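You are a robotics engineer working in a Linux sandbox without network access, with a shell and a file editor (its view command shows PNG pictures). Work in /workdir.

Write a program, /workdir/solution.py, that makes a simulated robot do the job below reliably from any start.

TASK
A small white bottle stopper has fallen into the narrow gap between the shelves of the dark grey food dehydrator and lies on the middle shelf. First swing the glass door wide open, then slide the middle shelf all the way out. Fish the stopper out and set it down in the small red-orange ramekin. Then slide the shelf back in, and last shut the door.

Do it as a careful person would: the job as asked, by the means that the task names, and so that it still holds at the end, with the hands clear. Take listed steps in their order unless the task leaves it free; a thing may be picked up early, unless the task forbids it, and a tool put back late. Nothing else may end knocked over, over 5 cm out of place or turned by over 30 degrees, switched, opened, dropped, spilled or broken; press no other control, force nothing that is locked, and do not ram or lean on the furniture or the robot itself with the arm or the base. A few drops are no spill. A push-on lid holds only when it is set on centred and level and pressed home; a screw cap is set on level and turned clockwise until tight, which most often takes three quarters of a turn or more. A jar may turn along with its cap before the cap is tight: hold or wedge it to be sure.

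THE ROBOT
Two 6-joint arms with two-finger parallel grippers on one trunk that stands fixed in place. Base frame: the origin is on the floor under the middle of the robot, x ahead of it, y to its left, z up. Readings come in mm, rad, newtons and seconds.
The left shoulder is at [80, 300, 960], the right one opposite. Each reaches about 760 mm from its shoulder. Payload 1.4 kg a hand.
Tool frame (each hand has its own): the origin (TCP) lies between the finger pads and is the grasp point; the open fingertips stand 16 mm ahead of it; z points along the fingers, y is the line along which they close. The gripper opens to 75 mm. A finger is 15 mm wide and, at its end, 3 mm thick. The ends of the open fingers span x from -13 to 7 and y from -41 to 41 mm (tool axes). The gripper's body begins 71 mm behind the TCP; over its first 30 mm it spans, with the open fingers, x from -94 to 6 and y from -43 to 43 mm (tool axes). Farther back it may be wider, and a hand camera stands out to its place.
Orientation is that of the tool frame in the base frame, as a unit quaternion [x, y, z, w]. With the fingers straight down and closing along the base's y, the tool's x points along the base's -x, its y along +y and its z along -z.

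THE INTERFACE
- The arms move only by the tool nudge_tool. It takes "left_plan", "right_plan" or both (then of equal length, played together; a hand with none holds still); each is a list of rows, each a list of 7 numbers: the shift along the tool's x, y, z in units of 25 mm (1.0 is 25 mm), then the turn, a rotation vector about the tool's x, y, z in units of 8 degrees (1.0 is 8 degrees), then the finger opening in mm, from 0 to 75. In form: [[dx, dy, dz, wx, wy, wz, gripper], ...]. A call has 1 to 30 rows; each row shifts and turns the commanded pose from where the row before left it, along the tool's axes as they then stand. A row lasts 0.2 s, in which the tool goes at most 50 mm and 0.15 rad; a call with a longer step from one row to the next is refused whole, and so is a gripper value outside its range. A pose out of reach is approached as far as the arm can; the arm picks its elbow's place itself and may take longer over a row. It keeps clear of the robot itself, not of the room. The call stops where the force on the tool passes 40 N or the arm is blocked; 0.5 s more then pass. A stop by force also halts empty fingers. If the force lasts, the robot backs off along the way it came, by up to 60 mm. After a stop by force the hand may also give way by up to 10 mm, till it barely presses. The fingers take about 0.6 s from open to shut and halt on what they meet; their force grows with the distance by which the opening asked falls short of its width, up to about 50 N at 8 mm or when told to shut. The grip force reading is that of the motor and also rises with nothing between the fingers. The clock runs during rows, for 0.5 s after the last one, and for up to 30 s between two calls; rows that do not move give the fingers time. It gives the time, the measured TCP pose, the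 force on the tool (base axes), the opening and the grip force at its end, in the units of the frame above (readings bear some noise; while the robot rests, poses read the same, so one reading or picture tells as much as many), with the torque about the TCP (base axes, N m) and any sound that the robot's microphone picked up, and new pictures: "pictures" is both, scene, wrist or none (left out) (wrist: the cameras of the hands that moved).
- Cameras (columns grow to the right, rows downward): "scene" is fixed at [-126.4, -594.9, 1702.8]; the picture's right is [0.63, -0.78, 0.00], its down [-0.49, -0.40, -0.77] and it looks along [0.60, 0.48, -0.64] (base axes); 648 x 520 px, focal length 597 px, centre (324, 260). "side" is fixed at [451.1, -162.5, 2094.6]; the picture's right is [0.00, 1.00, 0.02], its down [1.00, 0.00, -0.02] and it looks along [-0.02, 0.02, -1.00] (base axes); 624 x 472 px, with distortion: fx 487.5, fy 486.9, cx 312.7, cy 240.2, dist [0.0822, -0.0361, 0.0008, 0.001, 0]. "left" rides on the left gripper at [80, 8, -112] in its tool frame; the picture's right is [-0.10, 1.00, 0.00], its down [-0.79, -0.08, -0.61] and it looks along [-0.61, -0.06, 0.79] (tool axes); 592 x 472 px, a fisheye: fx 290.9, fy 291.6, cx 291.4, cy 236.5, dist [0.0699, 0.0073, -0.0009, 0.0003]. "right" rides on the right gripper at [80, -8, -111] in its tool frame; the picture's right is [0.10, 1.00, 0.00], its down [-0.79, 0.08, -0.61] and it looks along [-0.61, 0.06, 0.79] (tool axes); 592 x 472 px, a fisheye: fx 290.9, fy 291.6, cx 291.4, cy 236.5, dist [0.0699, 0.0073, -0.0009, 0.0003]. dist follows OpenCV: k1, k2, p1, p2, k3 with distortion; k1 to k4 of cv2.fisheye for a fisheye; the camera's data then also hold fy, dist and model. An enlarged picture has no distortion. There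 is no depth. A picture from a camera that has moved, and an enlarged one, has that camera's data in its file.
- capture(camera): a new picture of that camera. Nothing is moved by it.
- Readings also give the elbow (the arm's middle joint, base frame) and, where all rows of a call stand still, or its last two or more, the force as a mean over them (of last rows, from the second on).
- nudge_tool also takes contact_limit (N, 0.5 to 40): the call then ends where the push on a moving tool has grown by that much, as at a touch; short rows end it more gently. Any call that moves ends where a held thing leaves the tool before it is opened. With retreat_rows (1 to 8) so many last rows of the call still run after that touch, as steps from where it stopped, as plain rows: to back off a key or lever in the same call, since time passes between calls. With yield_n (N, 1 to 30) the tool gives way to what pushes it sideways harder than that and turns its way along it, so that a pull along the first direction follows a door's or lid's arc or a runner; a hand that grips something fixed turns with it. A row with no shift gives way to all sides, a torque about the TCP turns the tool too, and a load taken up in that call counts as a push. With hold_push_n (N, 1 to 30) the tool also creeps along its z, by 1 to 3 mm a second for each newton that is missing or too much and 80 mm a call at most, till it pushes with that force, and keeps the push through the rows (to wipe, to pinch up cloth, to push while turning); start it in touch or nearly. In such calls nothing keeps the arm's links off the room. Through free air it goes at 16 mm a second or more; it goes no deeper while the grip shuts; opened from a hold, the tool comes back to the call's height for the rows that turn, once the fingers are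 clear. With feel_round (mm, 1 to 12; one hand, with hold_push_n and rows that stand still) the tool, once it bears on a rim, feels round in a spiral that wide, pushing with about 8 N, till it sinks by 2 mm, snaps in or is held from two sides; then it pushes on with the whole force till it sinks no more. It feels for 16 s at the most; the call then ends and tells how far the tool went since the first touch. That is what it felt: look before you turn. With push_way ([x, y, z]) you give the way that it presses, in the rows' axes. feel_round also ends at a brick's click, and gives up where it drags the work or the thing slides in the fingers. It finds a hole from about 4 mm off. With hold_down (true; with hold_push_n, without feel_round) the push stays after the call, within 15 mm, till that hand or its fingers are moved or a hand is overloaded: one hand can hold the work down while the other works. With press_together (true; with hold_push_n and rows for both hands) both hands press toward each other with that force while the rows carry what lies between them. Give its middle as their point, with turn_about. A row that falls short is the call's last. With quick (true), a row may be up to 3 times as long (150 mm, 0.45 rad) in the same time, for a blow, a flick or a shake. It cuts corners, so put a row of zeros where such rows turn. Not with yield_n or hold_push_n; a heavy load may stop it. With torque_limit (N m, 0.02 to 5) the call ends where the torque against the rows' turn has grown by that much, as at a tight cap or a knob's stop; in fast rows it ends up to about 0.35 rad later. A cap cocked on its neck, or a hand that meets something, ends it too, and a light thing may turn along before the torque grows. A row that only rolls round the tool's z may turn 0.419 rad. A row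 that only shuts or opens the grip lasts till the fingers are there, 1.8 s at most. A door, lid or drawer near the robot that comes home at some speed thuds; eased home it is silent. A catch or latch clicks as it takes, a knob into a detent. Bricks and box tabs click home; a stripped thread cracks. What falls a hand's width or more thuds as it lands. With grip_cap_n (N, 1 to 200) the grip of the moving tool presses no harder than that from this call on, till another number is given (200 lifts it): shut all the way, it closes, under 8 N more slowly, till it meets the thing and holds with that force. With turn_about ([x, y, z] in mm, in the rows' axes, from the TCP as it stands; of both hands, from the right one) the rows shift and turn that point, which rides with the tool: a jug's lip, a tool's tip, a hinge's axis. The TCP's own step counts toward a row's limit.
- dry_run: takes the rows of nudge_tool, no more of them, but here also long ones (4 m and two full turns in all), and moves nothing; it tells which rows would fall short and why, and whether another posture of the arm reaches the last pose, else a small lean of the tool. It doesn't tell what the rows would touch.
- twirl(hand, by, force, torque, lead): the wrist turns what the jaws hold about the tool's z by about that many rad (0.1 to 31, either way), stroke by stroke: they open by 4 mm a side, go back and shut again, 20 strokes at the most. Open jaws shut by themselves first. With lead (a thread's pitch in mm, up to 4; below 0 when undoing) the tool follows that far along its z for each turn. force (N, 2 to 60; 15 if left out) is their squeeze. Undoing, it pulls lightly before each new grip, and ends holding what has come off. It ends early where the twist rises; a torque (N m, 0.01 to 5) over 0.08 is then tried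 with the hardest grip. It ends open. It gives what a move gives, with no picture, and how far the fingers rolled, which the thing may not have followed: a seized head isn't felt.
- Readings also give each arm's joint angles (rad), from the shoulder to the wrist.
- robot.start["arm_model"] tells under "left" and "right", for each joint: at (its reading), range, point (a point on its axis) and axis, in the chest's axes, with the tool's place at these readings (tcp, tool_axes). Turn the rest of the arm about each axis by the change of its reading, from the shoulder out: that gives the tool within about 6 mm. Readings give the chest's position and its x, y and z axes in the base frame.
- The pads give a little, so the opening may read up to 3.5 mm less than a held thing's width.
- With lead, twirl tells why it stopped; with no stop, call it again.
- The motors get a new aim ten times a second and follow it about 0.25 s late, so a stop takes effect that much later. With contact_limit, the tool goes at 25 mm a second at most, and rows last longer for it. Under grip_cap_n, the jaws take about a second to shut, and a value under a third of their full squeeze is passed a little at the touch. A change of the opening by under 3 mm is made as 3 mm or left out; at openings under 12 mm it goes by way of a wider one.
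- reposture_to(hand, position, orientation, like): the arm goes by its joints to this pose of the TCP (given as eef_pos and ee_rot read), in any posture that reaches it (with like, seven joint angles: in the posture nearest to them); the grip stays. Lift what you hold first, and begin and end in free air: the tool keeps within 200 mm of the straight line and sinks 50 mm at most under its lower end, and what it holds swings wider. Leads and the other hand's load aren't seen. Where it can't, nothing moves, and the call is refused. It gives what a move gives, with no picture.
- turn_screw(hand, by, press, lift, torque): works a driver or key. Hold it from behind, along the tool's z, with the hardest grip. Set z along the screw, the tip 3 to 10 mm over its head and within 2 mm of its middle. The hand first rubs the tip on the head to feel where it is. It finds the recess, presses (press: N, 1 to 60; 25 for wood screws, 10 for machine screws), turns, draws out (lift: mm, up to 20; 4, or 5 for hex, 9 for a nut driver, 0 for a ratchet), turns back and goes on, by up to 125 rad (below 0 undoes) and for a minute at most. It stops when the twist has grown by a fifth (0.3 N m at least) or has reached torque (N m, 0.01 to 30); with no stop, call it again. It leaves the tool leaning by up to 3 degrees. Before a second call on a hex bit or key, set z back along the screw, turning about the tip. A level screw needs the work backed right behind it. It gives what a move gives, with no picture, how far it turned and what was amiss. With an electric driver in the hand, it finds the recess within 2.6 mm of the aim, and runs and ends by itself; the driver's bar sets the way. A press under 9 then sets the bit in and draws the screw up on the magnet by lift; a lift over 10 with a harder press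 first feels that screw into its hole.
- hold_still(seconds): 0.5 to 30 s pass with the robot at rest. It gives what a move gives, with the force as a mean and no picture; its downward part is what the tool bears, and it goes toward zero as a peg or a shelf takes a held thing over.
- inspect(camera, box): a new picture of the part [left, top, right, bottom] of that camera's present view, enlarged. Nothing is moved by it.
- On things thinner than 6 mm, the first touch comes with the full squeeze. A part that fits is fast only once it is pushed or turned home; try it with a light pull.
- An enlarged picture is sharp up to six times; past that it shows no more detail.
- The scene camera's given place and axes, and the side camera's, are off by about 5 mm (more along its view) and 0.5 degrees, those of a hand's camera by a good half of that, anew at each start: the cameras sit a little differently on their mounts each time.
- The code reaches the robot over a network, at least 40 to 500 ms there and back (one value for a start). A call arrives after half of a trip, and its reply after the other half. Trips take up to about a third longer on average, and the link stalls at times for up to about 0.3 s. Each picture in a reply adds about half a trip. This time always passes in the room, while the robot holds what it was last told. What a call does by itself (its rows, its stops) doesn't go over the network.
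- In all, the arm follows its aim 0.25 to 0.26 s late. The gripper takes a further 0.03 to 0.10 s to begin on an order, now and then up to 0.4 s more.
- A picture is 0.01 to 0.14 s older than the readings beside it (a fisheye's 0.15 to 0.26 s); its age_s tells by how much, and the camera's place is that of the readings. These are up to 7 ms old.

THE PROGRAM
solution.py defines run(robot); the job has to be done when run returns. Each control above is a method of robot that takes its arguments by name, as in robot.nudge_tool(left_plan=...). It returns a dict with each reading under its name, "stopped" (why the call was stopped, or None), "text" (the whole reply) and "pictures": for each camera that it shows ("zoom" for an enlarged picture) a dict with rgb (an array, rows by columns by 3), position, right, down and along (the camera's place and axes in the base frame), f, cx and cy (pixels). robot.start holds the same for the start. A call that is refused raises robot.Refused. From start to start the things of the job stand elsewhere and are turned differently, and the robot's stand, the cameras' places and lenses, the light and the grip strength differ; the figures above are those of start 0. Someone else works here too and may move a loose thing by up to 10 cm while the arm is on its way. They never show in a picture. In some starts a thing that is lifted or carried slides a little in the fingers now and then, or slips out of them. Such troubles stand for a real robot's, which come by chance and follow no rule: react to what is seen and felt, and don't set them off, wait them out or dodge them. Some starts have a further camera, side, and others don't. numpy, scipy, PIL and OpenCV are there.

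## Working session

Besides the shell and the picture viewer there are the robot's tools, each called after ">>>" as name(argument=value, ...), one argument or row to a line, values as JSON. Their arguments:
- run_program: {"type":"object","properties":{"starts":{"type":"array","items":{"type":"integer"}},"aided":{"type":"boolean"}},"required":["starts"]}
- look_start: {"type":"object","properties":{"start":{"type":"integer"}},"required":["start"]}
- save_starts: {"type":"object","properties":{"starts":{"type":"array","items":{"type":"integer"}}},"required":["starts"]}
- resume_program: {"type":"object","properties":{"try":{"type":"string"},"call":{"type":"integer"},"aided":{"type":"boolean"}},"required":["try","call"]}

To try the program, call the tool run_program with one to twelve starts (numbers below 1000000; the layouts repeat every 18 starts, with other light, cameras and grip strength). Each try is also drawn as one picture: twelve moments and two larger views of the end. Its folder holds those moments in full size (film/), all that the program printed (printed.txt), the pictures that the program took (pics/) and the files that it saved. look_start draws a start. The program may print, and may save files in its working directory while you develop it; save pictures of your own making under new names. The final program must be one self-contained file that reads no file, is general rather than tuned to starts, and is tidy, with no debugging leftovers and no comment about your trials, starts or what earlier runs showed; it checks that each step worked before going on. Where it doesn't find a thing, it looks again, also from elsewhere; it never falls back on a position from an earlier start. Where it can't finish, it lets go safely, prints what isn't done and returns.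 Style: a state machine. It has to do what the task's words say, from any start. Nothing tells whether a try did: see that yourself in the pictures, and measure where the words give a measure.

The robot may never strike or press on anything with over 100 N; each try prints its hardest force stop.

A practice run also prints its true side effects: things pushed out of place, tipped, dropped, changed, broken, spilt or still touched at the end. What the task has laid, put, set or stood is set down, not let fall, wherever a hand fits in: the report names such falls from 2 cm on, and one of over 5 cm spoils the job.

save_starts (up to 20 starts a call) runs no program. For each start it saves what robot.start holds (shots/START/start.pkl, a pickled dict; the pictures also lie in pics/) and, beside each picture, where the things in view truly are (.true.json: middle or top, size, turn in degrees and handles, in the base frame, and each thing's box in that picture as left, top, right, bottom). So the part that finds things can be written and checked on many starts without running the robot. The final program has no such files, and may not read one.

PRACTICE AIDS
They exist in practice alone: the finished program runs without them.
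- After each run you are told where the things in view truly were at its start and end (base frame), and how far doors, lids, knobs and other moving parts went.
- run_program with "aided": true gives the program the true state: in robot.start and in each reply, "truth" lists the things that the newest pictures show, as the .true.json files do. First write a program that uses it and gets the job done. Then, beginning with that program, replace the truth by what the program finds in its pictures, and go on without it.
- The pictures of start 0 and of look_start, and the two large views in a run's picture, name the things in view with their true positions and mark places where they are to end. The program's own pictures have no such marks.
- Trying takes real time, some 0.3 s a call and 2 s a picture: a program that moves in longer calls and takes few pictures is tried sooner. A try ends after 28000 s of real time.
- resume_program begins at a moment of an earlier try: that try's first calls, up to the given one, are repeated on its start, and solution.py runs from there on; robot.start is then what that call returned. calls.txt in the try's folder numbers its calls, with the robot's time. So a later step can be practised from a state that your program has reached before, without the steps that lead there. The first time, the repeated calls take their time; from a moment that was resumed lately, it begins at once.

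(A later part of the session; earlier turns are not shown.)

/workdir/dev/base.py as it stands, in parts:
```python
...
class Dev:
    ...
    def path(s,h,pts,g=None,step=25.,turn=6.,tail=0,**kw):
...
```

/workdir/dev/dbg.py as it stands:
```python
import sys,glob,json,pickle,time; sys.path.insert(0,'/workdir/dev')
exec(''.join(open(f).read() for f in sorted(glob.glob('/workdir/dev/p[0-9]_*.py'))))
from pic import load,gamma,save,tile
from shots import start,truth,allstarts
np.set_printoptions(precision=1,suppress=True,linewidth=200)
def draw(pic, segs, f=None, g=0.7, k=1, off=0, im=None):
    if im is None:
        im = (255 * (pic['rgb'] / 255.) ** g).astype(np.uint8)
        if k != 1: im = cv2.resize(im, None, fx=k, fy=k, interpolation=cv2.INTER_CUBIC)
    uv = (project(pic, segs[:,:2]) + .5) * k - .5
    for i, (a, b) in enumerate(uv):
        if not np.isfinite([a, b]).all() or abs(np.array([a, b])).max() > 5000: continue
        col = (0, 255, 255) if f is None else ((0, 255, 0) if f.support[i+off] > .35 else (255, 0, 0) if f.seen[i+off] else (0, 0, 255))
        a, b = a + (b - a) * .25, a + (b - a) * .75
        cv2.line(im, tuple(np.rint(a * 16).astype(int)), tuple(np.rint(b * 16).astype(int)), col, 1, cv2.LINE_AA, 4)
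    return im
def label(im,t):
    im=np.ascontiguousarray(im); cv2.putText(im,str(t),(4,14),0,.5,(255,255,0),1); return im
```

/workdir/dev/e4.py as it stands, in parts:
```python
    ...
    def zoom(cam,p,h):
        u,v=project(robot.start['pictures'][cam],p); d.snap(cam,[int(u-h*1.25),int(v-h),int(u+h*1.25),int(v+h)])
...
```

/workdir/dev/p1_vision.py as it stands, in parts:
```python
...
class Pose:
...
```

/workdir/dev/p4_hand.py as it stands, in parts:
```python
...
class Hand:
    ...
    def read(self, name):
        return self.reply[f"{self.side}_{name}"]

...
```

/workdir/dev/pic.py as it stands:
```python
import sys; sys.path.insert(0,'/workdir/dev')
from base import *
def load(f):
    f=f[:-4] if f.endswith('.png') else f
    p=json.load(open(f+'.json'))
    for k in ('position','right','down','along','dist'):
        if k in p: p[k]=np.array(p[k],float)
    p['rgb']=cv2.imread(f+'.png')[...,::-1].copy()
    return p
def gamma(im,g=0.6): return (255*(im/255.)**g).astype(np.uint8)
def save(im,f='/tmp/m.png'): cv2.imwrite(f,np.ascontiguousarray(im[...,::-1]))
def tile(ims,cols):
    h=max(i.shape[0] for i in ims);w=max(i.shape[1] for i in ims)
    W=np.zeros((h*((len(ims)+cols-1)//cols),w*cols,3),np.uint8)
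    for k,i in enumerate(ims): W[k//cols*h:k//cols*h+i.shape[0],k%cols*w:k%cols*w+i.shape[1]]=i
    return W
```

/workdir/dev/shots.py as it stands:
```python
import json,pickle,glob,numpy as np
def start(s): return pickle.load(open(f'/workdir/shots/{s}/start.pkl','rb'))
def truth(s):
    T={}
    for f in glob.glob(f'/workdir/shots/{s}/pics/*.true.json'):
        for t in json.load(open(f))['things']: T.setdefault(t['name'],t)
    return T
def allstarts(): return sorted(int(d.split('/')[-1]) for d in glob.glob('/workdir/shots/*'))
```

```bash
cd /workdir; cut -c1-250 $(ls -d runs/*_start0 | tail -1)/log.txt
```

```text
1 capture {'camera': 'right'} [0.0, 0.0, [647.0, -20.0, 1038.0], 0, [761.0, -391.0, 935.0]]
    camera_shift [1.3 1.  1.8] 0.0s
2 capture {'camera': 'left'} [0.0, 0.0, [647.0, -20.0, 1038.0], 0, [761.0, -391.0, 935.0]]
    camera_shift [-1.4 -1.1 -3.1] 0.0s
    find_dryer [585.3 130.5 914.3] 2.5s
3 l 15 t 7.8 [219.9, 537.7, 1146.9] F [0.0, -3.0, -5.1] g 75.1 0.1 [0.0, 0.0, [647.0, -20.0, 1038.0], 0, [761.0, -391.0, 935.0]] 
      at [ 219.9  537.7 1146.9] lag [0.1 2.3 3.1] 
4 r 13 t 11.3 [430.6, -124.5, 1041.7] F [1.0, 0.5, 2.1] g 43.9 0.0 [0.0, 0.0, [647.0, -20.0, 1038.0], 0, [761.0, -391.0, 935.0]] 
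      at [ 430.6 -124.5 1041.7] lag [ 3.   1.  -2.4] 
6 capture {'camera': 'right'} [0.0, 0.0, [647.0, -20.0, 1038.0], 0, [761.0, -391.0, 935.0]]
    fit_hand (array([ 7.2, -4.4, -6.3, -4. ,  2. ,  1.9,  0. , -0. ]), 'q 0.56', 'sd', array([1.5, 1. , 1.4, 0.1, 0.5, 0.4, 0.1, 0.1])) 0.2s
    bias [ 7.2 -4.4 -6.3] [-4.   2.   1.9]
7 r 2 t 15.0 [481.4, -133.8, 1032.0] F [-5.0, -3.1, -1.3] g 43.9 0.0 [0.0, 0.0, [647.0, -20.0, 1038.0], 0, [761.0, -391.0, 935.0]] 
      at [ 488.6 -138.2 1025.7] lag [4.9 1.3 0.6] 
9 capture {'camera': 'right'} [0.0, 0.0, [647.0, -20.0, 1038.0], 0, [761.0, -391.0, 935.0]]
    fit_hand (array([-2.7,  4.3, -2.2,  0.3, -0.1, -0.3,  0. , -0. ]), 'q 0.53', 'sd', array([1.2, 0.5, 0.7, 0.1, 0.3, 0.3, 0.1, 0.1])) 0.1s
    bias [ 4.5 -0.1 -8.5] [-3.7  1.9  1.6]
10 r 5 t 19.1 [540.8, -135.5, 1034.6] F [-5.5, -2.0, -0.8] g 43.9 0.0 [0.0, 0.0, [647.0, -20.0, 1038.0], 0, [761.0, -391.0, 935.0]] 
      at [ 545.3 -135.6 1026.1] lag [ 3.2 -1.7  0.2] 
11 r 1 t 20.2 [544.6, -136.9, 1034.1] F [-5.8, -1.8, -1.7] g 43.9 0.0 [0.0, 0.0, [647.0, -20.0, 1038.0], 0, [761.0, -391.0, 935.0]] 
      at [ 549.1 -137.  1025.6] lag [ 2.6 -2.1  0.8] 
12 r 1 t 21.8 [545.1, -138.4, 1035.0] F [-2.9, -0.8, 0.5] g 9.7 50.1 [-0.0, 0.0, [647.0, -20.0, 1038.0], 0, [761.0, -391.0, 935.0]] 
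      at [ 549.6 -138.5 1026.5] lag [ 2.1 -0.6 -0.1] 
13 r 21 t 27.0 [374.1, -50.3, 1032.3] F [0.0, -2.8, -3.4] g 9.7 49.6 [39.9, 0.0, [647.0, -20.0, 1038.0], 0, [761.0, -391.0, 935.0]] 
      at [ 378.6  -50.4 1023.8] lag [-0.9  3.8  2.5] 
14 r 1 t 28.4 [372.3, -49.1, 1032.0] F [-1.0, -3.9, -3.1] g 29.7 0.0 [39.9, 0.0, [647.0, -20.0, 1038.0], 0, [761.0, -391.0, 935.0]] 
      at [ 376.8  -49.2 1023.5] lag [0.9 2.6 2.8] 
15 r 4 t 30.1 [329.6, -43.3, 1035.4] F [2.8, 4.1, 2.1] g 29.7 0.1 [39.9, 0.0, [647.0, -20.0, 1038.0], 0, [761.0, -391.0, 935.0]] 
      at [ 334.1  -43.4 1026.9] lag [-1.4 -2.9 -0.6] 
16 r 8 t 32.7 [408.7, -201.6, 1059.4] F [-4.6, -0.1, -4.2] g 0.0 39.1 [39.9, 0.0, [647.0, -20.0, 1038.0], 0, [761.0, -391.0, 935.0]] 
      at [ 413.2 -201.7 1050.9] lag [3.6 2.9 3.4] 
18 capture {'camera': 'right'} [39.9, 0.0, [647.0, -20.0, 1038.0], 0, [761.0, -391.0, 935.0]]
    fit_hand (array([-6.8, -0.1, -0.9,  1.6, -0.2, -0.7, 39.8, -0. ]), 'q 0.63', 'sd', array([0.8, 0.8, 0.9, 0.1, 0.2, 0.1, 0.1, 0.1])) 0.2s
    bias [-2.3 -0.1 -9.4] [-2.1  1.7  0.9]
19 r 4 t 36.9 [489.1, -118.0, 1064.7] F [-6.1, -2.5, -2.8] g 0.0 38.8 [39.9, 0.0, [647.0, -20.0, 1038.0], 0, [761.0, -391.0, 935.0]] 
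      at [ 486.8 -118.1 1055.3] lag [ 2.2  2.7 -1. ] 
20 r 27 t 43.3 [348.9, 196.0, 1056.5] F [-5.8, -12.1, -3.4] g 0.0 38.6 [110.0, 0.0, [647.0, -20.0, 1038.0], 0, [761.0, -391.0, 935.0]] 
      at [ 346.6  195.9 1047.1] lag [-1.2  8.6  7.2] 
21 r 10 t 46.2 [414.6, -34.8, 1066.3] F [2.9, 2.2, -0.6] g 52.6 0.0 [110.0, 0.0, [647.0, -20.0, 1038.0], 0, [761.0, -391.0, 935.0]] 
      at [ 412.3  -34.9 1056.9] lag [ 1.9 -3.4  7.4] 
23 capture {'camera': 'right'} [110.0, 0.0, [647.0, -20.0, 1038.0], 0, [761.0, -391.0, 935.0]]
    fit_hand (array([  5.8,  -8.3,  -4. ,  -1.5,  -1.5,   1.8, 105.8,  -0. ]), 'q 0.56', 'sd', array([0.6, 0.9, 0.6, 0.1, 0.2, 0.2, 0.6, 0.1])) 0.2s
    bias [  3.4  -8.4 -13.4] [-3.6  0.2  2.6]
24 r 18 t 53.1 [522.4, -33.6, 1044.0] F [-5.5, -2.6, 1.5] g 52.6 0.1 [110.0, 0.0, [647.0, -20.0, 1038.0], 0, [761.0, -391.0, 935.0]] 
      at [ 525.8  -42.  1030.6] lag [3.5 0.9 1.6] 
26 capture {'camera': 'right'} [110.0, 0.0, [647.0, -20.0, 1038.0], 0, [761.0, -391.0, 935.0]]
    fit_hand (array([  6.1,  15. ,  -4.6,   0.1,  -0.2,  -3.7, 110. ,  -0. ]), 'q 0.56', 'sd', array([0.5, 0.5, 0.4, 0.1, 0.2, 0.3, 0.1, 0.1])) 0.3s
    bias [  9.5   6.6 -18. ] [-3.6  0.1 -1. ]
27 r 1 t 56.7 [545.7, -37.9, 1052.2] F [-4.7, -2.7, 0.6] g 52.6 0.0 [110.0, 0.0, [647.0, -20.0, 1038.0], 0, [761.0, -391.0, 935.0]] 
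      at [ 555.2  -31.3 1034.2] lag [ 2.4  0.2 -2. ] 
29 capture {'camera': 'right'} [110.0, 0.0, [647.0, -20.0, 1038.0], 0, [761.0, -391.0, 935.0]]
    fit_hand (array([ -1.1,   0.6,   1.1,   0.3,   0.5,  -0.1, 110. ,   0. ]), 'q 0.58', 'sd', array([0.4, 0.4, 0.3, 0.1, 0.2, 0.2, 0.1, 0.1])) 0.2s
    bias [  8.4   7.2 -16.9] [-3.2  0.6 -1.1]
30 r 5 t 60.9 [582.8, -26.1, 1053.3] F [-7.6, -2.5, 1.2] g 52.6 0.0 [110.0, 0.0, [647.0, -20.0, 1038.0], 0, [761.0, -391.0, 935.0]] 
      at [ 591.2  -18.9 1036.4] lag [ 4.1  1.3 -4.1] 
31 r 1 t 62.0 [587.1, -24.6, 1047.7] F [-6.2, -1.7, 1.0] g 52.6 0.1 [110.0, 0.0, [647.0, -20.0, 1038.0], 0, [761.0, -391.0, 935.0]] 
      at [ 595.5  -17.4 1030.8] lag [ 3.9  1.  -2.7] 
32 r 1 t 63.5 [587.3, -24.7, 1047.0] F [-4.1, -1.3, 0.7] g 19.6 50.1 [110.0, -0.0, [647.0, -20.0, 1038.0], 0, [761.0, -391.0, 935.0]] 
      at [ 595.7  -17.5 1030.1] lag [ 3.7  1.1 -2. ] 
33 r 10 t 66.5 [502.8, -22.2, 1047.3] F [6.0, 2.6, -0.7] g 19.8 49.8 [110.0, 83.1, [564.0, -20.0, 1038.0], 0, [761.0, -391.0, 935.0]] 
      at [ 511.2  -15.  1030.4] lag [-1.8 -0.7 -2.3] 
34 r 9 t 69.2 [423.7, -22.0, 1047.0] F [5.3, 3.3, 0.3] g 19.6 49.7 [110.0, 162.4, [485.0, -20.0, 1038.0], 0, [761.0, -391.0, 935.0]] 
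      at [ 432.1  -14.8 1030.1] lag [-2.7 -0.4 -2. ] 
35 r 2 t 70.5 [412.1, -21.8, 1046.8] F [4.5, 3.4, -0.7] g 19.6 49.9 [110.0, 173.8, [473.0, -20.0, 1038.0], 0, [761.0, -391.0, 935.0]] 
      at [ 420.5  -14.6 1029.9] lag [-3.1 -0.5 -1.8] 
36 r 1 t 71.6 [405.4, -21.8, 1047.1] F [6.3, 3.4, -0.1] g 19.6 50.1 [110.0, 180.0, [467.0, -20.0, 1038.0], 0, [761.0, -391.0, 935.0]] 
      at [ 413.8  -14.6 1030.2] lag [-4.4 -0.5 -2.1] 
37 r 1 t 72.7 [407.3, -23.6, 1046.5] F [-2.2, 0.6, -0.5] g 19.6 50.1 [110.0, 180.0, [467.0, -20.0, 1038.0], 0, [761.0, -391.0, 935.0]] 
      at [ 415.7  -16.4 1029.6] lag [ 1.7  1.3 -1.5] 
38 r 1 t 74.1 [407.8, -24.0, 1045.4] F [-1.0, -0.7, 0.0] g 51.7 0.0 [110.0, 180.0, [467.0, -20.0, 1038.0], 0, [761.0, -391.0, 935.0]] 
      at [ 416.2  -16.8 1028.5] lag [ 1.2  1.7 -0.4] 
39 r 4 t 75.8 [372.5, -38.9, 1046.3] F [3.3, 2.6, -0.7] g 51.7 0.0 [110.0, 180.0, [467.0, -20.0, 1038.0], 0, [761.0, -391.0, 935.0]] 
      at [ 380.9  -31.7 1029.4] lag [-2.4  1.5 -0.9] 
41 capture {'camera': 'right'} [110.0, 180.0, [467.0, -20.0, 1038.0], 0, [761.0, -391.0, 935.0]]
    fit_hand (array([ -1.8,  -1.9,   0.9,  -0.7,   0.4,  -0.2, 110. , 183. ]), 'q 0.57', 'sd', array([0.6, 0.7, 0.3, 0.1, 0.1, 0.2, 0.1, 3.9])) 0.2s
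    bias [  6.6   5.3 -16. ] [-3.9  0.9 -1.3]
42 r 19 t 83.0 [407.1, -61.7, 1131.1] F [-4.2, -4.3, -6.4] g 39.8 0.1 [110.0, 180.0, [467.0, -20.0, 1038.0], 0, [761.0, -391.0, 935.0]] 
      at [ 413.7  -56.4 1115.1] lag [ 0.3  3.  -0.8] 
44 capture {'camera': 'right'} [110.0, 180.0, [467.0, -20.0, 1038.0], 0, [761.0, -391.0, 935.0]]
    fit_hand (array([ -5.2,  -6.1,   8.9,   0.7,   0.7,   0.7, 112.7, 177.5]), 'q 0.46', 'sd', array([0.7, 0.6, 0.4, 0.1, 0.1, 0.2, 0.4, 0.8])) 0.3s
    bias [ 1.4 -0.8 -7.1] [-3.2  1.6 -0.6]
45 r 2 t 86.6 [429.5, -43.0, 1085.2] F [1.0, 0.3, 4.2] g 39.8 0.0 [110.0, 180.0, [467.0, -20.0, 1038.0], 0, [761.0, -391.0, 935.0]] 
      at [ 430.9  -43.8 1078.1] lag [-0.6  3.6 -7.4] 
47 capture {'camera': 'right'} [110.0, 180.0, [467.0, -20.0, 1038.0], 0, [761.0, -391.0, 935.0]]
    fit_hand (array([  2.9,  -7.6,  -2.3,  -0. ,  -0.4,   1.4, 110. , 178.7]), 'q 0.51', 'sd', array([0.6, 0.5, 0.3, 0.1, 0.1, 0.1, 0.1, 0.9])) 0.2s
    bias [ 4.3 -8.4 -9.4] [-3.3  1.2  0.9]
48 r 5 t 91.0 [451.9, -16.9, 1056.9] F [-5.4, -5.7, -4.4] g 39.8 0.0 [110.0, 180.0, [467.0, -20.0, 1038.0], 0, [761.0, -391.0, 935.0]] 
      at [ 456.2  -25.3 1047.5] lag [1.1 3.8 0.3] 
49 r 1 t 92.2 [452.9, -13.7, 1057.1] F [-5.9, -5.4, -3.9] g 39.8 0.2 [110.0, 180.0, [466.0, -18.0, 1038.0], 0, [761.0, -391.0, 935.0]] 
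      at [ 457.2  -22.1 1047.7] lag [1.2 4.4 0.3] 
51 capture {'camera': 'right'} [110.0, 180.0, [466.0, -18.0, 1038.0], 0, [761.0, -391.0, 935.0]]
    fit_hand (array([ -2.2,   1.6,  -0.9,  -0.2,  -0.1,   0.9, 110. , 179.5]), 'q 0.50', 'sd', array([0.5, 0.4, 0.2, 0.1, 0.1, 0.1, 0.1, 0.8])) 0.2s
    bias [  2.1  -6.8 -10.2] [-3.5  1.   1.8]
52 r 1 t 95.5 [454.1, -13.5, 1058.2] F [-3.6, -3.0, -2.1] g 39.8 0.1 [110.0, 180.0, [466.0, -18.0, 1038.0], 0, [761.0, -391.0, 935.0]] 
      at [ 456.2  -20.3 1048. ] lag [ 2.1  2.6 -0.3] 
53 r 1 t 96.6 [455.4, -13.9, 1058.9] F [-0.2, 0.1, 1.2] g 39.8 0.1 [110.0, 180.0, [466.0, -18.0, 1038.0], 0, [761.0, -391.0, 935.0]] 
      at [ 457.5  -20.7 1048.7] lag [ 2.   1.8 -1.2] 
54 inspect {'camera': 'right', 'box': [220, 170, 380, 300]} [110.0, 180.0, [466.0, -18.0, 1038.0], 0, [761.0, -391.0, 935.0]]
55 r 1 t 99.6 [457.5, -11.3, 1061.9] F [-4.5, -3.0, -0.4] g 14.8 19.2 [110.0, 180.0, [462.0, -15.0, 1038.0], 2, [761.0, -391.0, 935.0]] 
      at [ 459.6  -18.1 1051.7] lag [-0.1 -0.8 -4.2] 
57 capture {'camera': 'right'} [110.0, 180.0, [462.0, -15.0, 1038.0], 2, [761.0, -391.0, 935.0]]
58 r 6 t 103.8 [455.6, -13.2, 1110.5] F [-4.7, -3.4, -3.7] g 14.8 19.1 [110.0, 180.0, [460.0, -17.0, 1086.0], 2, [761.0, -391.0, 935.0]] 
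      at [ 457.7  -20.  1100.3] lag [ 1.8  1.1 -2.8] 
60 capture {'camera': 'right'} [110.0, 180.0, [460.0, -17.0, 1087.0], 2, [761.0, -391.0, 935.0]]
61 inspect {'camera': 'right', 'box': [220, 170, 380, 300]} [110.0, 180.0, [460.0, -17.0, 1087.0], 2, [761.0, -391.0, 935.0]]
62 r 15 t 110.7 [609.9, -362.5, 1059.1] F [-11.4, 1.6, -4.2] g 14.8 19.2 [110.0, 180.0, [611.0, -359.0, 1037.0], 4, [761.0, -391.0, 935.0]] 
      at [ 612.  -369.3 1048.9] lag [ 0.4 -1.8 -4.6] 
64 capture {'camera': 'right'} [110.0, 180.0, [611.0, -360.0, 1037.0], 4, [761.0, -391.0, 935.0]]
65 r 3 t 114.2 [687.5, -375.3, 1021.8] F [-12.3, 1.5, -2.4] g 14.8 19.2 [110.0, 180.0, [692.0, -372.0, 997.0], 5, [761.0, -391.0, 935.0]] 
      at [ 689.6 -382.1 1011.6] lag [ 2.1  0.4 -2.3] 
67 capture {'camera': 'right'} [110.0, 180.0, [692.0, -372.0, 997.0], 5, [761.0, -391.0, 935.0]]
68 r 4 t 117.9 [746.1, -383.9, 1015.2] F [-13.5, 2.9, -0.9] g 14.8 19.0 [110.0, 180.0, [754.0, -382.0, 990.0], 15, [761.0, -391.0, 935.0]] 
      at [ 748.2 -390.7 1005. ] lag [ 1.   1.3 -5.7] 
70 capture {'camera': 'right'} [110.0, 180.0, [754.0, -382.0, 990.0], 15, [761.0, -391.0, 935.0]]
71 r 1 t 121.2 [747.4, -384.1, 1013.6] F [-1.5, 0.8, 2.3] g 14.8 18.8 [110.0, 180.0, [756.0, -383.0, 988.0], 15, [761.0, -391.0, 935.0]] 
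      at [ 749.5 -390.9 1003.4] lag [  0.6   2.8 -10.1] 
72 r 1 t 122.3 [747.4, -382.7, 1007.6] F [-2.0, 0.0, 1.0] g 14.8 18.8 [110.0, 180.0, [756.0, -383.0, 982.0], 15, [761.0, -391.0, 935.0]] 
      at [ 749.5 -389.5  997.4] lag [ 0.3  2.9 -8.2] 
74 capture {'camera': 'right'} [110.0, 180.0, [756.0, -383.0, 981.0], 15, [761.0, -391.0, 935.0]]
75 r 6 t 126.6 [746.6, -382.5, 1000.0] F [8.1, -1.0, -0.5] g 14.8 19.0 [110.0, 180.0, [757.0, -373.0, 974.0], 39, [761.0, -391.0, 935.0]] 
      at [ 748.7 -389.3  989.8] lag [ 0.5 -0.1  9.5] 
77 capture {'camera': 'right'} [110.0, 180.0, [757.0, -373.0, 974.0], 39, [761.0, -391.0, 935.0]]
```

```bash
cd /workdir; cat >> dev/dbg.py <<'E'
def unplain(v):
    if isinstance(v,tuple) and len(v)==3 and isinstance(v[0],str) and v[0]=='Pose': return Pose(v[1],v[2])
    if isinstance(v,dict): return {q:unplain(w) for q,w in v.items()}
    if isinstance(v,list): return [unplain(w) for w in v]
    return v
def loadcall(f):
    a,k,T=pickle.load(open(f,'rb')); return unplain(a),unplain(k),T
LAST={}
_ao=align_once
def align_once(views,*a):
    LAST['views']=list(views); return _ao(LAST['views'],*a)
def overlay(f,k=1.5,g=.55,view=0):
    pic,image,model=LAST['views'][view]
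    im=(255*(pic['rgb']/255.)**g).astype(np.uint8)
    if 'hidden' in pic: im[pic['hidden']]=im[pic['hidden']]*[1,.7,1]
    im=cv2.resize(im,None,fx=k,fy=k,interpolation=cv2.INTER_CUBIC)
    im=draw(pic,model(f.x),f,k=k,im=im)
    return np.ascontiguousarray(im[::-1,::-1]) if 'tool' in pic else im
E
cat > dev/ov.py <<'E'
exec(open('/workdir/dev/dbg.py').read())
ims=[]
for fn in sys.argv[3:]:
    a,k,T=loadcall(fn); f=globals()[fn.split('/')[-1][4:-4]](*a,**k)
    print(fn,f.x,round(f.quality,2))
    ims.append(label(overlay(f,float(sys.argv[2])),fn[5:-4]))
save(tile(ims,int(sys.argv[1])))
E
R=runs/011_start0; python3 dev/ov.py 2 1.6 $R/{006,018,023,026}_fit_hand.pkl
```

```text
runs/011_start0/006_fit_hand.pkl [ 7.2 -4.4 -6.3 -4.   2.   1.9  0.  -0. ] 0.56
runs/011_start0/018_fit_hand.pkl [-6.8 -0.1 -0.9  1.6 -0.2 -0.7 39.8 -0. ] 0.63
runs/011_start0/023_fit_hand.pkl [  5.8  -8.3  -4.   -1.5  -1.5   1.8 105.8  -0. ] 0.56
runs/011_start0/026_fit_hand.pkl [  6.1  15.   -4.6   0.1  -0.2  -3.7 110.   -0. ] 0.56
```

View /tmp/m.png

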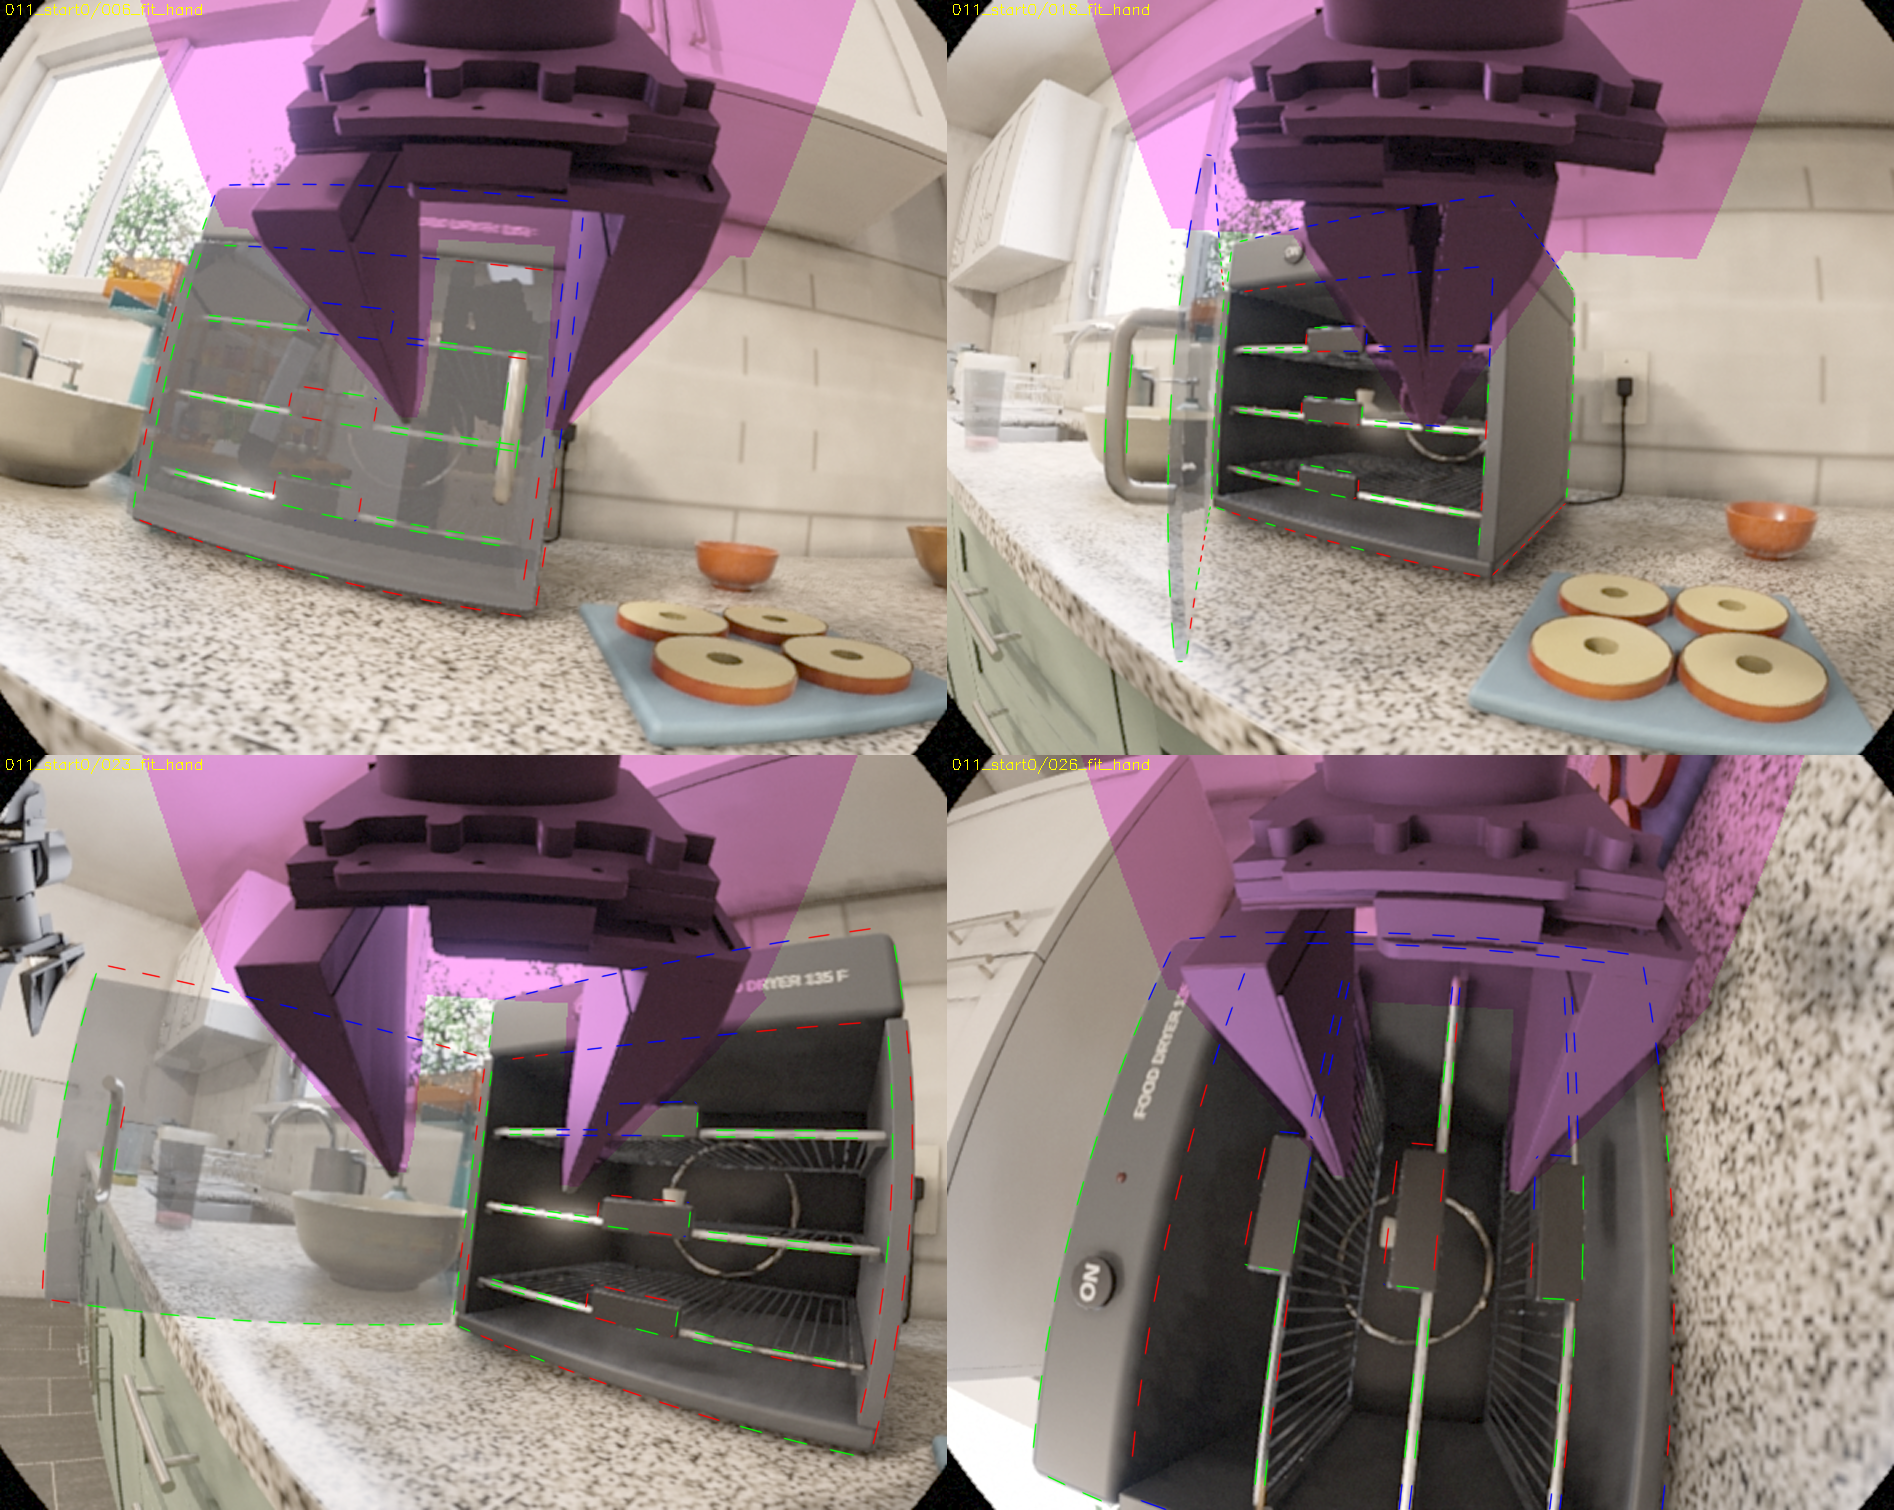

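>>> run_program(
  starts=[4,16,17],
  aided=true,
)

```text
start 4: the program ran to its end; ended at 102 s after 83 calls; force stops 0; side effects: bottle stopper is still touched; picture: runs/012_start4/film.png
truly, at the start (base frame, mm): dehydrator door middle [636.0, -74.0, 1034.0], turned to 0.0 degrees (shut 0.0, open 110.0); middle drying tray middle [761.0, -70.0, 1024.0], slid to 0.0 (shut 0.0, open 180.0); bottle stopper middle [697.0, -70.0, 1038.0], turned 90.0 degrees; ramekin middle [795.0, -441.0, 935.0], turned 116.0 degrees; apple ring middle [556.0, -304.0, 928.0], turned -90.0 degrees; apple ring middle [556.0, -376.0, 928.0], turned -90.0 degrees; blue fruit board middle [592.0, -340.0, 919.0], turned -90.0 degrees; apple ring middle [628.0, -304.0, 928.0], turned -90.0 degrees; apple ring middle [628.0, -376.0, 928.0], turned -90.0 degrees; bowl cabinet drawer middle [658.0, -271.0, 769.0], slid to 0.0 (shut 0.0, open 400.0); linen chest top drawer middle [657.0, 246.0, 768.0], slid to 0.0 (shut 0.0, open 400.0); popcorn bowl middle [692.0, 260.0, 960.0], turned -90.0 degrees; smoothie glass middle [530.0, 580.0, 979.0], turned 90.0 degrees; linen chest second drawer middle [657.0, 246.0, 603.0], slid to -0.0 (shut 0.0, open 400.0); frother start key middle [730.0, 540.0, 938.0], slid to -0.0 (shut 0.0, open 3.0); kernel measuring cup middle [792.0, 120.0, 942.0], turned -90.0 degrees
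truly, at the end (base frame, mm): dehydrator door middle [495.0, 131.0, 1034.0], turned to 110.0 degrees (shut 0.0, open 110.0); middle drying tray middle [581.0, -70.0, 1024.0], slid to 180.0 (shut 0.0, open 180.0); bottle stopper middle [773.0, -433.0, 979.0], turned 34.0 degrees; ramekin middle [795.0, -441.0, 935.0], turned 116.0 degrees; apple ring middle [629.0, -374.0, 928.0], turned -90.0 degrees; apple ring middle [628.0, -304.0, 928.0], turned -90.0 degrees; blue fruit board middle [592.0, -340.0, 919.0], turned -90.0 degrees; apple ring middle [556.0, -376.0, 928.0], turned -90.0 degrees; apple ring middle [556.0, -304.0, 928.0], turned -90.0 degrees; bowl cabinet drawer middle [658.0, -271.0, 769.0], slid to 0.0 (shut 0.0, open 400.0); food dehydrator cord middle [1008.0, -215.0, 942.0]; apple middle [772.0, -776.0, 955.0], turned 75.0 degrees; food dehydrator plug middle [1071.0, -280.0, 1080.0], turned -90.0 degrees; smoothie glass middle [530.0, 580.0, 979.0], turned 90.0 degrees; bottom drying tray middle [761.0, -70.0, 964.0], slid to 0.0 (shut 0.0, open 180.0); orange middle [701.0, -800.0, 955.0]
truly, parts that move: dehydrator door turns from 0 (shut) to 110 (open) degrees: 0 at the start, 0 to 110 on the way, 110 at the end; middle drying tray slides from 0 (shut) to 180 (open) mm: 0 at the start, 0 to 180 on the way, 180 at the end; bowl cabinet drawer slides from 0 (shut) to 400 (open) mm: 0 at the start, 0 to 0 on the way, 0 at the end; linen chest top drawer slides from 0 (shut) to 400 (open) mm: 0 at the start, 0 to 0 on the way, 0 at the end; linen chest second drawer slides from 0 (shut) to 400 (open) mm: -0 at the start, -0 to -0 on the way, -0 at the end; frother start key slides from 0 (shut) to 3 (open) mm: -0 at the start, -0 to -0 on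 the way, -0 at the end; bottom drying tray slides from 0 (shut) to 180 (open) mm: 0 at the start, 0 to 0 on the way, 0 at the end; dehydrator power key slides from 0 (shut) to 3 (open) mm: -0 at the start, -0 to -0 on the way, -0 at the end

start 16: the program ran to its end; ended at 116 s after 82 calls; force stops 0; side effects: bottle stopper is still touched; picture: runs/012_start16/film.png
truly, at the start (base frame, mm): dehydrator door middle [686.0, -24.0, 1034.0], turned to 0.0 degrees (shut 0.0, open 110.0); middle drying tray middle [811.0, -20.0, 1024.0], slid to 0.0 (shut 0.0, open 180.0); bottle stopper middle [747.0, -20.0, 1038.0], turned 90.0 degrees; ramekin middle [816.0, -400.0, 935.0], turned 179.0 degrees; apple ring middle [606.0, -326.0, 928.0], turned -90.0 degrees; apple ring middle [606.0, -254.0, 928.0], turned -90.0 degrees; blue fruit board middle [642.0, -290.0, 919.0], turned -90.0 degrees; apple ring middle [678.0, -326.0, 928.0], turned -90.0 degrees; apple ring middle [678.0, -254.0, 928.0], turned -90.0 degrees; linen chest top drawer middle [707.0, 296.0, 768.0], slid to 0.0 (shut 0.0, open 400.0); bowl cabinet drawer middle [708.0, -221.0, 769.0], slid to 0.0 (shut 0.0, open 400.0); popcorn bowl middle [742.0, 310.0, 960.0], turned -90.0 degrees; smoothie glass middle [580.0, 630.0, 979.0], turned 90.0 degrees; linen chest second drawer middle [707.0, 296.0, 603.0], slid to -0.0 (shut 0.0, open 400.0)
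truly, at the end (base frame, mm): dehydrator door middle [545.0, 181.0, 1034.0], turned to 110.0 degrees (shut 0.0, open 110.0); middle drying tray middle [631.0, -20.0, 1024.0], slid to 180.0 (shut 0.0, open 180.0); bottle stopper middle [799.0, -396.0, 987.0], turned 42.0 degrees; ramekin middle [816.0, -400.0, 935.0], turned 179.0 degrees; apple ring middle [680.0, -321.0, 928.0], turned -91.0 degrees; apple ring middle [678.0, -254.0, 928.0], turned -90.0 degrees; blue fruit board middle [642.0, -290.0, 919.0], turned -90.0 degrees; apple ring middle [606.0, -326.0, 928.0], turned -90.0 degrees; apple ring middle [606.0, -254.0, 928.0], turned -90.0 degrees; bowl cabinet drawer middle [708.0, -221.0, 769.0], slid to 0.0 (shut 0.0, open 400.0); food dehydrator cord middle [1058.0, -165.0, 942.0]; bottom drying tray middle [811.0, -20.0, 964.0], slid to 0.0 (shut 0.0, open 180.0); food dehydrator plug middle [1121.0, -230.0, 1080.0], turned -90.0 degrees; top drying tray middle [811.0, -20.0, 1084.0], slid to 0.0 (shut 0.0, open 180.0); food dehydrator middle [842.0, -20.0, 1056.0], turned -90.0 degrees; fruit bowl middle [810.0, -790.0, 950.0], turned -135.0 degrees
truly, parts that move: dehydrator door turns from 0 (shut) to 110 (open) degrees: 0 at the start, 0 to 110 on the way, 110 at the end; middle drying tray slides from 0 (shut) to 180 (open) mm: 0 at the start, 0 to 180 on the way, 180 at the end; linen chest top drawer slides from 0 (shut) to 400 (open) mm: 0 at the start, 0 to 0 on the way, 0 at the end; bowl cabinet drawer slides from 0 (shut) to 400 (open) mm: 0 at the start, 0 to 0 on the way, 0 at the end; linen chest second drawer slides from 0 (shut) to 400 (open) mm: -0 at the start, -0 to -0 on the way, -0 at the end; dehydrator power key slides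 from 0 (shut) to 3 (open) mm: -0 at the start, -0 to -0 on the way, -0 at the end; top drying tray slides from 0 (shut) to 180 (open) mm: 0 at the start, 0 to 0 on the way, 0 at the end; bottom drying tray slides from 0 (shut) to 180 (open) mm: 0 at the start, 0 to 0 on the way, 0 at the end

start 17: the program ran to its end; ended at 116 s after 89 calls; force stops 0; side effects: none; picture: runs/012_start17/film.png
truly, at the start (base frame, mm): dehydrator door middle [536.0, -174.0, 1034.0], turned to 0.0 degrees (shut 0.0, open 110.0); middle drying tray middle [661.0, -170.0, 1024.0], slid to 0.0 (shut 0.0, open 180.0); bottle stopper middle [597.0, -170.0, 1038.0], turned 90.0 degrees; ramekin middle [743.0, -518.0, 935.0], turned -117.0 degrees; apple ring middle [456.0, -404.0, 928.0], turned -90.0 degrees; apple ring middle [456.0, -476.0, 928.0], turned -90.0 degrees; blue fruit board middle [492.0, -440.0, 919.0], turned -90.0 degrees; apple ring middle [528.0, -404.0, 928.0], turned -90.0 degrees; apple ring middle [528.0, -476.0, 928.0], turned -90.0 degrees; smoothie glass middle [430.0, 480.0, 979.0], turned 90.0 degrees; bowl cabinet drawer middle [558.0, -371.0, 769.0], slid to 0.0 (shut 0.0, open 400.0); linen chest top drawer middle [557.0, 146.0, 768.0], slid to 0.0 (shut 0.0, open 400.0); popcorn bowl middle [592.0, 160.0, 960.0], turned -90.0 degrees; frother start key middle [630.0, 440.0, 938.0], slid to -0.0 (shut 0.0, open 3.0); linen chest second drawer middle [557.0, 146.0, 603.0], slid to -0.0 (shut 0.0, open 400.0); bottom drying tray middle [661.0, -170.0, 964.0], slid to 0.0 (shut 0.0, open 180.0)
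truly, at the end (base frame, mm): dehydrator door middle [394.0, 30.0, 1034.0], turned to 109.6 degrees (shut 0.0, open 110.0); middle drying tray middle [482.0, -170.0, 1024.0], slid to 178.7 (shut 0.0, open 180.0); bottle stopper middle [742.0, -510.0, 933.0], turned -27.0 degrees; ramekin middle [743.0, -518.0, 935.0], turned -117.0 degrees; apple ring middle [528.0, -476.0, 928.0], turned -90.0 degrees; apple ring middle [528.0, -404.0, 928.0], turned -90.0 degrees; blue fruit board middle [492.0, -440.0, 919.0], turned -90.0 degrees; food dehydrator cord middle [908.0, -315.0, 942.0]; apple ring middle [456.0, -476.0, 928.0], turned -90.0 degrees; smoothie glass middle [430.0, 480.0, 979.0], turned 90.0 degrees; food dehydrator plug middle [971.0, -380.0, 1080.0], turned -90.0 degrees; apple ring middle [456.0, -404.0, 928.0], turned -90.0 degrees; bowl cabinet drawer middle [558.0, -371.0, 769.0], slid to 0.0 (shut 0.0, open 400.0); bottom drying tray middle [661.0, -170.0, 964.0], slid to 0.0 (shut 0.0, open 180.0); food dehydrator middle [692.0, -170.0, 1056.0], turned -90.0 degrees; top drying tray middle [661.0, -170.0, 1084.0], slid to 0.0 (shut 0.0, open 180.0)
truly, parts that move: dehydrator door turns from 0 (shut) to 110 (open) degrees: 0 at the start, 0 to 109.6 on the way, 109.6 at the end; middle drying tray slides from 0 (shut) to 180 (open) mm: 0 at the start, 0 to 180 on the way, 178.7 at the end; bowl cabinet drawer slides from 0 (shut) to 400 (open) mm: 0 at the start, 0 to 0 on the way, 0 at the end; linen chest top drawer slides from 0 (shut) to 400 (open) mm: 0 at the start, 0 to 0 on the way, 0 at the end; frother start key slides from 0 (shut) to 3 (open) mm: -0 at the start, -0 to -0 on the way, -0 at the end; linen chest second drawer slides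 from 0 (shut) to 400 (open) mm: -0 at the start, -0 to -0 on the way, -0 at the end; bottom drying tray slides from 0 (shut) to 180 (open) mm: 0 at the start, 0 to 0 on the way, 0 at the end; dehydrator power key slides from 0 (shut) to 3 (open) mm: -0 at the start, -0 to -0 on the way, -0 at the end
```

```bash
cd /workdir; for s in 4 16 17; do echo == $s; grep -E "fit_hand" runs/012_start$s/log.txt | sed -E 's/array//g; s/, .sd.*//; s/ +/ /g' ; done; grep -A60 "inspect" runs/012_start17/log.txt | grep -v "^  " | cut -c1-330
```

```text
== 4
 fit_hand (([14.7, 4.8, 7.9, -1.7, -1.2, 0.5, 0. , 0. ]), 'q 0.50'
 fit_hand (([-2.5, -0.3, -1.2, -0. , -0.5, 0.1, 0. , -0. ]), 'q 0.51'
 fit_hand (([-1.7, -3.6, -2.1, 0.1, -0.8, -0.1, 39.6, -0. ]), 'q 0.62'
 fit_hand (([ 1.3, 1.4, -1.2, 0.2, -1. , 0.5, 108.2, -0. ]), 'q 0.56'
 fit_hand (([ -1.5, -12.1, 1.3, -0.3, 0. , -1.4, 110. , -0. ]), 'q 0.49'
 fit_hand (([ -0.8, 1.7, 0.8, 0.1, 0.4, -0.5, 110. , 0. ]), 'q 0.52'
 fit_hand (([ -1.6, 12.4, 0.9, 0.4, 0.8, 0.5, 110. , 179.9]), 'q 0.59'
 fit_hand (([ 4.5, 0.2, 0.8, -0.2, 0.1, -0.6, 112.9, 177.5]), 'q 0.47'
 fit_hand (([ 1.7, -7.9, -1.3, 0.1, -0.3, 1.3, 110. , 178.9]), 'q 0.50'
 fit_hand (([ -2.1, 2.8, -1.4, -0. , -0.1, 1.2, 110. , 180.3]), 'q 0.53'
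== 16
 fit_hand (([16. , -2.9, 13.6, 2.3, -1. , 0. , 0. , -0. ]), 'q 0.51'
 fit_hand (([-1.8, 9. , -1.7, 0. , -0.4, -1. , -0. , -0. ]), 'q 0.54'
 fit_hand (([-3.5, -3.6, -2. , -0.3, 0.6, -1.3, 38.9, -0. ]), 'q 0.66'
 fit_hand (([ 1.5, -3.2, -2.5, -0.5, -0.1, 1.7, 106.2, -0. ]), 'q 0.56'
 fit_hand (([ 0.8, -1.1, 2.8, 1.2, -1.8, 0.3, 110. , -0. ]), 'q 0.60'
 fit_hand (([ -0.1, 3. , 1.8, -0. , 0.8, -1. , 110. , 0. ]), 'q 0.60'
 fit_hand (([ -3.9, -1.4, 1.5, 0.3, 1.3, -0. , 110. , 182.3]), 'q 0.56'
 fit_hand (([ 1.9, 3.3, 0.1, -1.4, 1. , -1. , 107.7, 179. ]), 'q 0.46'
 fit_hand (([ 7.3, -3.5, -1.5, -0.1, -0.2, 1.1, 110.1, 182. ]), 'q 0.48'
 fit_hand (([ -6.1, 1.6, -2.8, 0.3, -0.6, -0. , 110. , 179.4]), 'q 0.52'
== 17
 fit_hand (([14. , -3.7, -8.4, 0.4, 2.4, 1.6, 0. , -0. ]), 'q 0.57'
 fit_hand (([-1. , 1.8, -0.9, 0.2, -0.3, -0.4, 0. , -0. ]), 'q 0.51'
 fit_hand (([-6.7, 2.1, 2.8, 2. , -0.6, -1. , 39.9, -0. ]), 'q 0.66'
 fit_hand (([ 0.4, -9.4, -4.5, -2.2, -0.2, 1.4, 105.8, -0. ]), 'q 0.59'
 fit_hand (([ 9.8, 6.9, 0.3, -0.3, -0.3, -1.1, 110. , -0. ]), 'q 0.55'
 fit_hand (([ -0.5, 0.7, 0.5, 0.1, 0.1, -0.3, 110. , -0. ]), 'q 0.60'
 fit_hand (([ -3.2, -0. , -0.4, -0.1, 0.9, 0.5, 110. , 178.9]), 'q 0.59'
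 fit_hand (([ -8.8, -5.7, 4.8, 0.5, 0.4, -0.1, 110. , 180.5]), 'q 0.46'
 fit_hand (([ 2. , -2.1, -2.2, -0.1, -0.4, 0.6, 110. , 180.3]), 'q 0.44'
 fit_hand (([ 1.1, 0.7, -0. , -0.4, 0.1, 0.1, 110. , 180.3]), 'q 0.52'
63 inspect {'camera': 'right', 'box': [220, 170, 380, 300]} [109.6, 178.7, [417.0, -168.0, 1038.0], 0, [743.0, -518.0, 935.0]]
64 r 1 t 90.3 [409.2, -166.9, 1055.1] F [-1.1, 0.2, -0.4] g 29.0 17.2 [109.6, 178.7, [415.0, -166.0, 1038.0], 0, [743.0, -518.0, 935.0]] 
66 capture {'camera': 'right'} [109.6, 178.7, [415.0, -166.0, 1038.0], 0, [743.0, -518.0, 935.0]]
67 r 6 t 93.6 [408.8, -166.5, 1107.6] F [-3.0, -0.5, -3.3] g 29.0 17.7 [109.6, 178.7, [415.0, -166.0, 1091.0], 1, [743.0, -518.0, 935.0]] 
69 capture {'camera': 'right'} [109.6, 178.7, [415.0, -166.0, 1091.0], 1, [743.0, -518.0, 935.0]]
70 inspect {'camera': 'right', 'box': [220, 170, 380, 300]} [109.6, 178.7, [415.0, -166.0, 1091.0], 1, [743.0, -518.0, 935.0]]
71 r 15 t 98.8 [590.8, -463.0, 1049.4] F [-9.7, 2.6, -3.5] g 29.0 17.6 [109.6, 178.7, [599.0, -465.0, 1032.0], 2, [743.0, -518.0, 935.0]] 
73 capture {'camera': 'right'} [109.6, 178.7, [599.0, -465.0, 1032.0], 2, [743.0, -518.0, 935.0]]
74 r 3 t 101.5 [663.6, -487.7, 1010.8] F [-7.4, 2.8, -1.1] g 29.0 17.1 [109.6, 178.7, [674.0, -489.0, 992.0], 10, [743.0, -518.0, 935.0]] 
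76 capture {'camera': 'right'} [109.6, 178.7, [674.0, -489.0, 992.0], 10, [743.0, -518.0, 935.0]]
77 r 4 t 104.4 [719.3, -506.7, 1002.3] F [2.7, -0.9, 1.7] g 29.0 17.1 [109.6, 178.7, [733.0, -509.0, 983.0], 21, [743.0, -518.0, 935.0]] 
79 capture {'camera': 'right'} [109.6, 178.7, [733.0, -509.0, 984.0], 21, [743.0, -518.0, 935.0]]
80 r 1 t 106.8 [725.5, -505.8, 1008.0] F [-8.7, 3.3, -1.0] g 29.0 17.2 [109.6, 178.7, [738.0, -511.0, 989.0], 21, [743.0, -518.0, 935.0]] 
81 r 1 t 107.7 [725.5, -506.3, 1008.1] F [-2.5, 0.5, 1.3] g 29.0 17.4 [109.6, 178.7, [738.0, -511.0, 989.0], 21, [743.0, -518.0, 935.0]] 
82 r 1 t 108.5 [724.0, -505.8, 1001.4] F [8.4, -2.7, 1.6] g 29.0 17.5 [109.6, 178.7, [737.0, -510.0, 982.0], 21, [743.0, -518.0, 935.0]] 
83 r 1 t 109.4 [723.9, -505.4, 1001.2] F [-8.7, 2.6, -1.7] g 29.0 17.3 [109.6, 178.7, [737.0, -510.0, 982.0], 21, [743.0, -518.0, 935.0]] 
84 r 1 t 110.2 [724.1, -505.7, 1005.5] F [-5.6, 1.7, -1.1] g 29.0 17.5 [109.6, 178.7, [737.0, -510.0, 987.0], 21, [743.0, -518.0, 935.0]] 
86 capture {'camera': 'right'} [109.6, 178.7, [737.0, -510.0, 987.0], 21, [743.0, -518.0, 935.0]]
87 r 6 t 114.2 [725.1, -503.8, 998.8] F [0.7, -0.4, 0.0] g 0.0 11.1 [109.6, 178.7, [742.0, -510.0, 933.0], 0, [743.0, -518.0, 935.0]] ['stopped in row 4 (right hand): the held thing left the tool; the commanded pose is now the measured one']
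89 capture {'camera': 'right'} [109.6, 178.7, [742.0, -510.0, 933.0], 0, [743.0, -518.0, 935.0]]
```

```bash
cd /workdir; python3 - <<'E'
import glob,cv2,sys
sys.path.insert(0,'dev')
from pic import *
ims=[]
for r in ('011_start0','012_start4','012_start16','012_start17'):
    for f in sorted(glob.glob(f'runs/{r}/pics/*zoom.png')):
        im=gamma(load(f)['rgb'],.7)[::-1,::-1]; ims.append(cv2.resize(im,None,fx=.75,fy=.75))
save(tile(ims,4))
E
```

```text
(no output)
```

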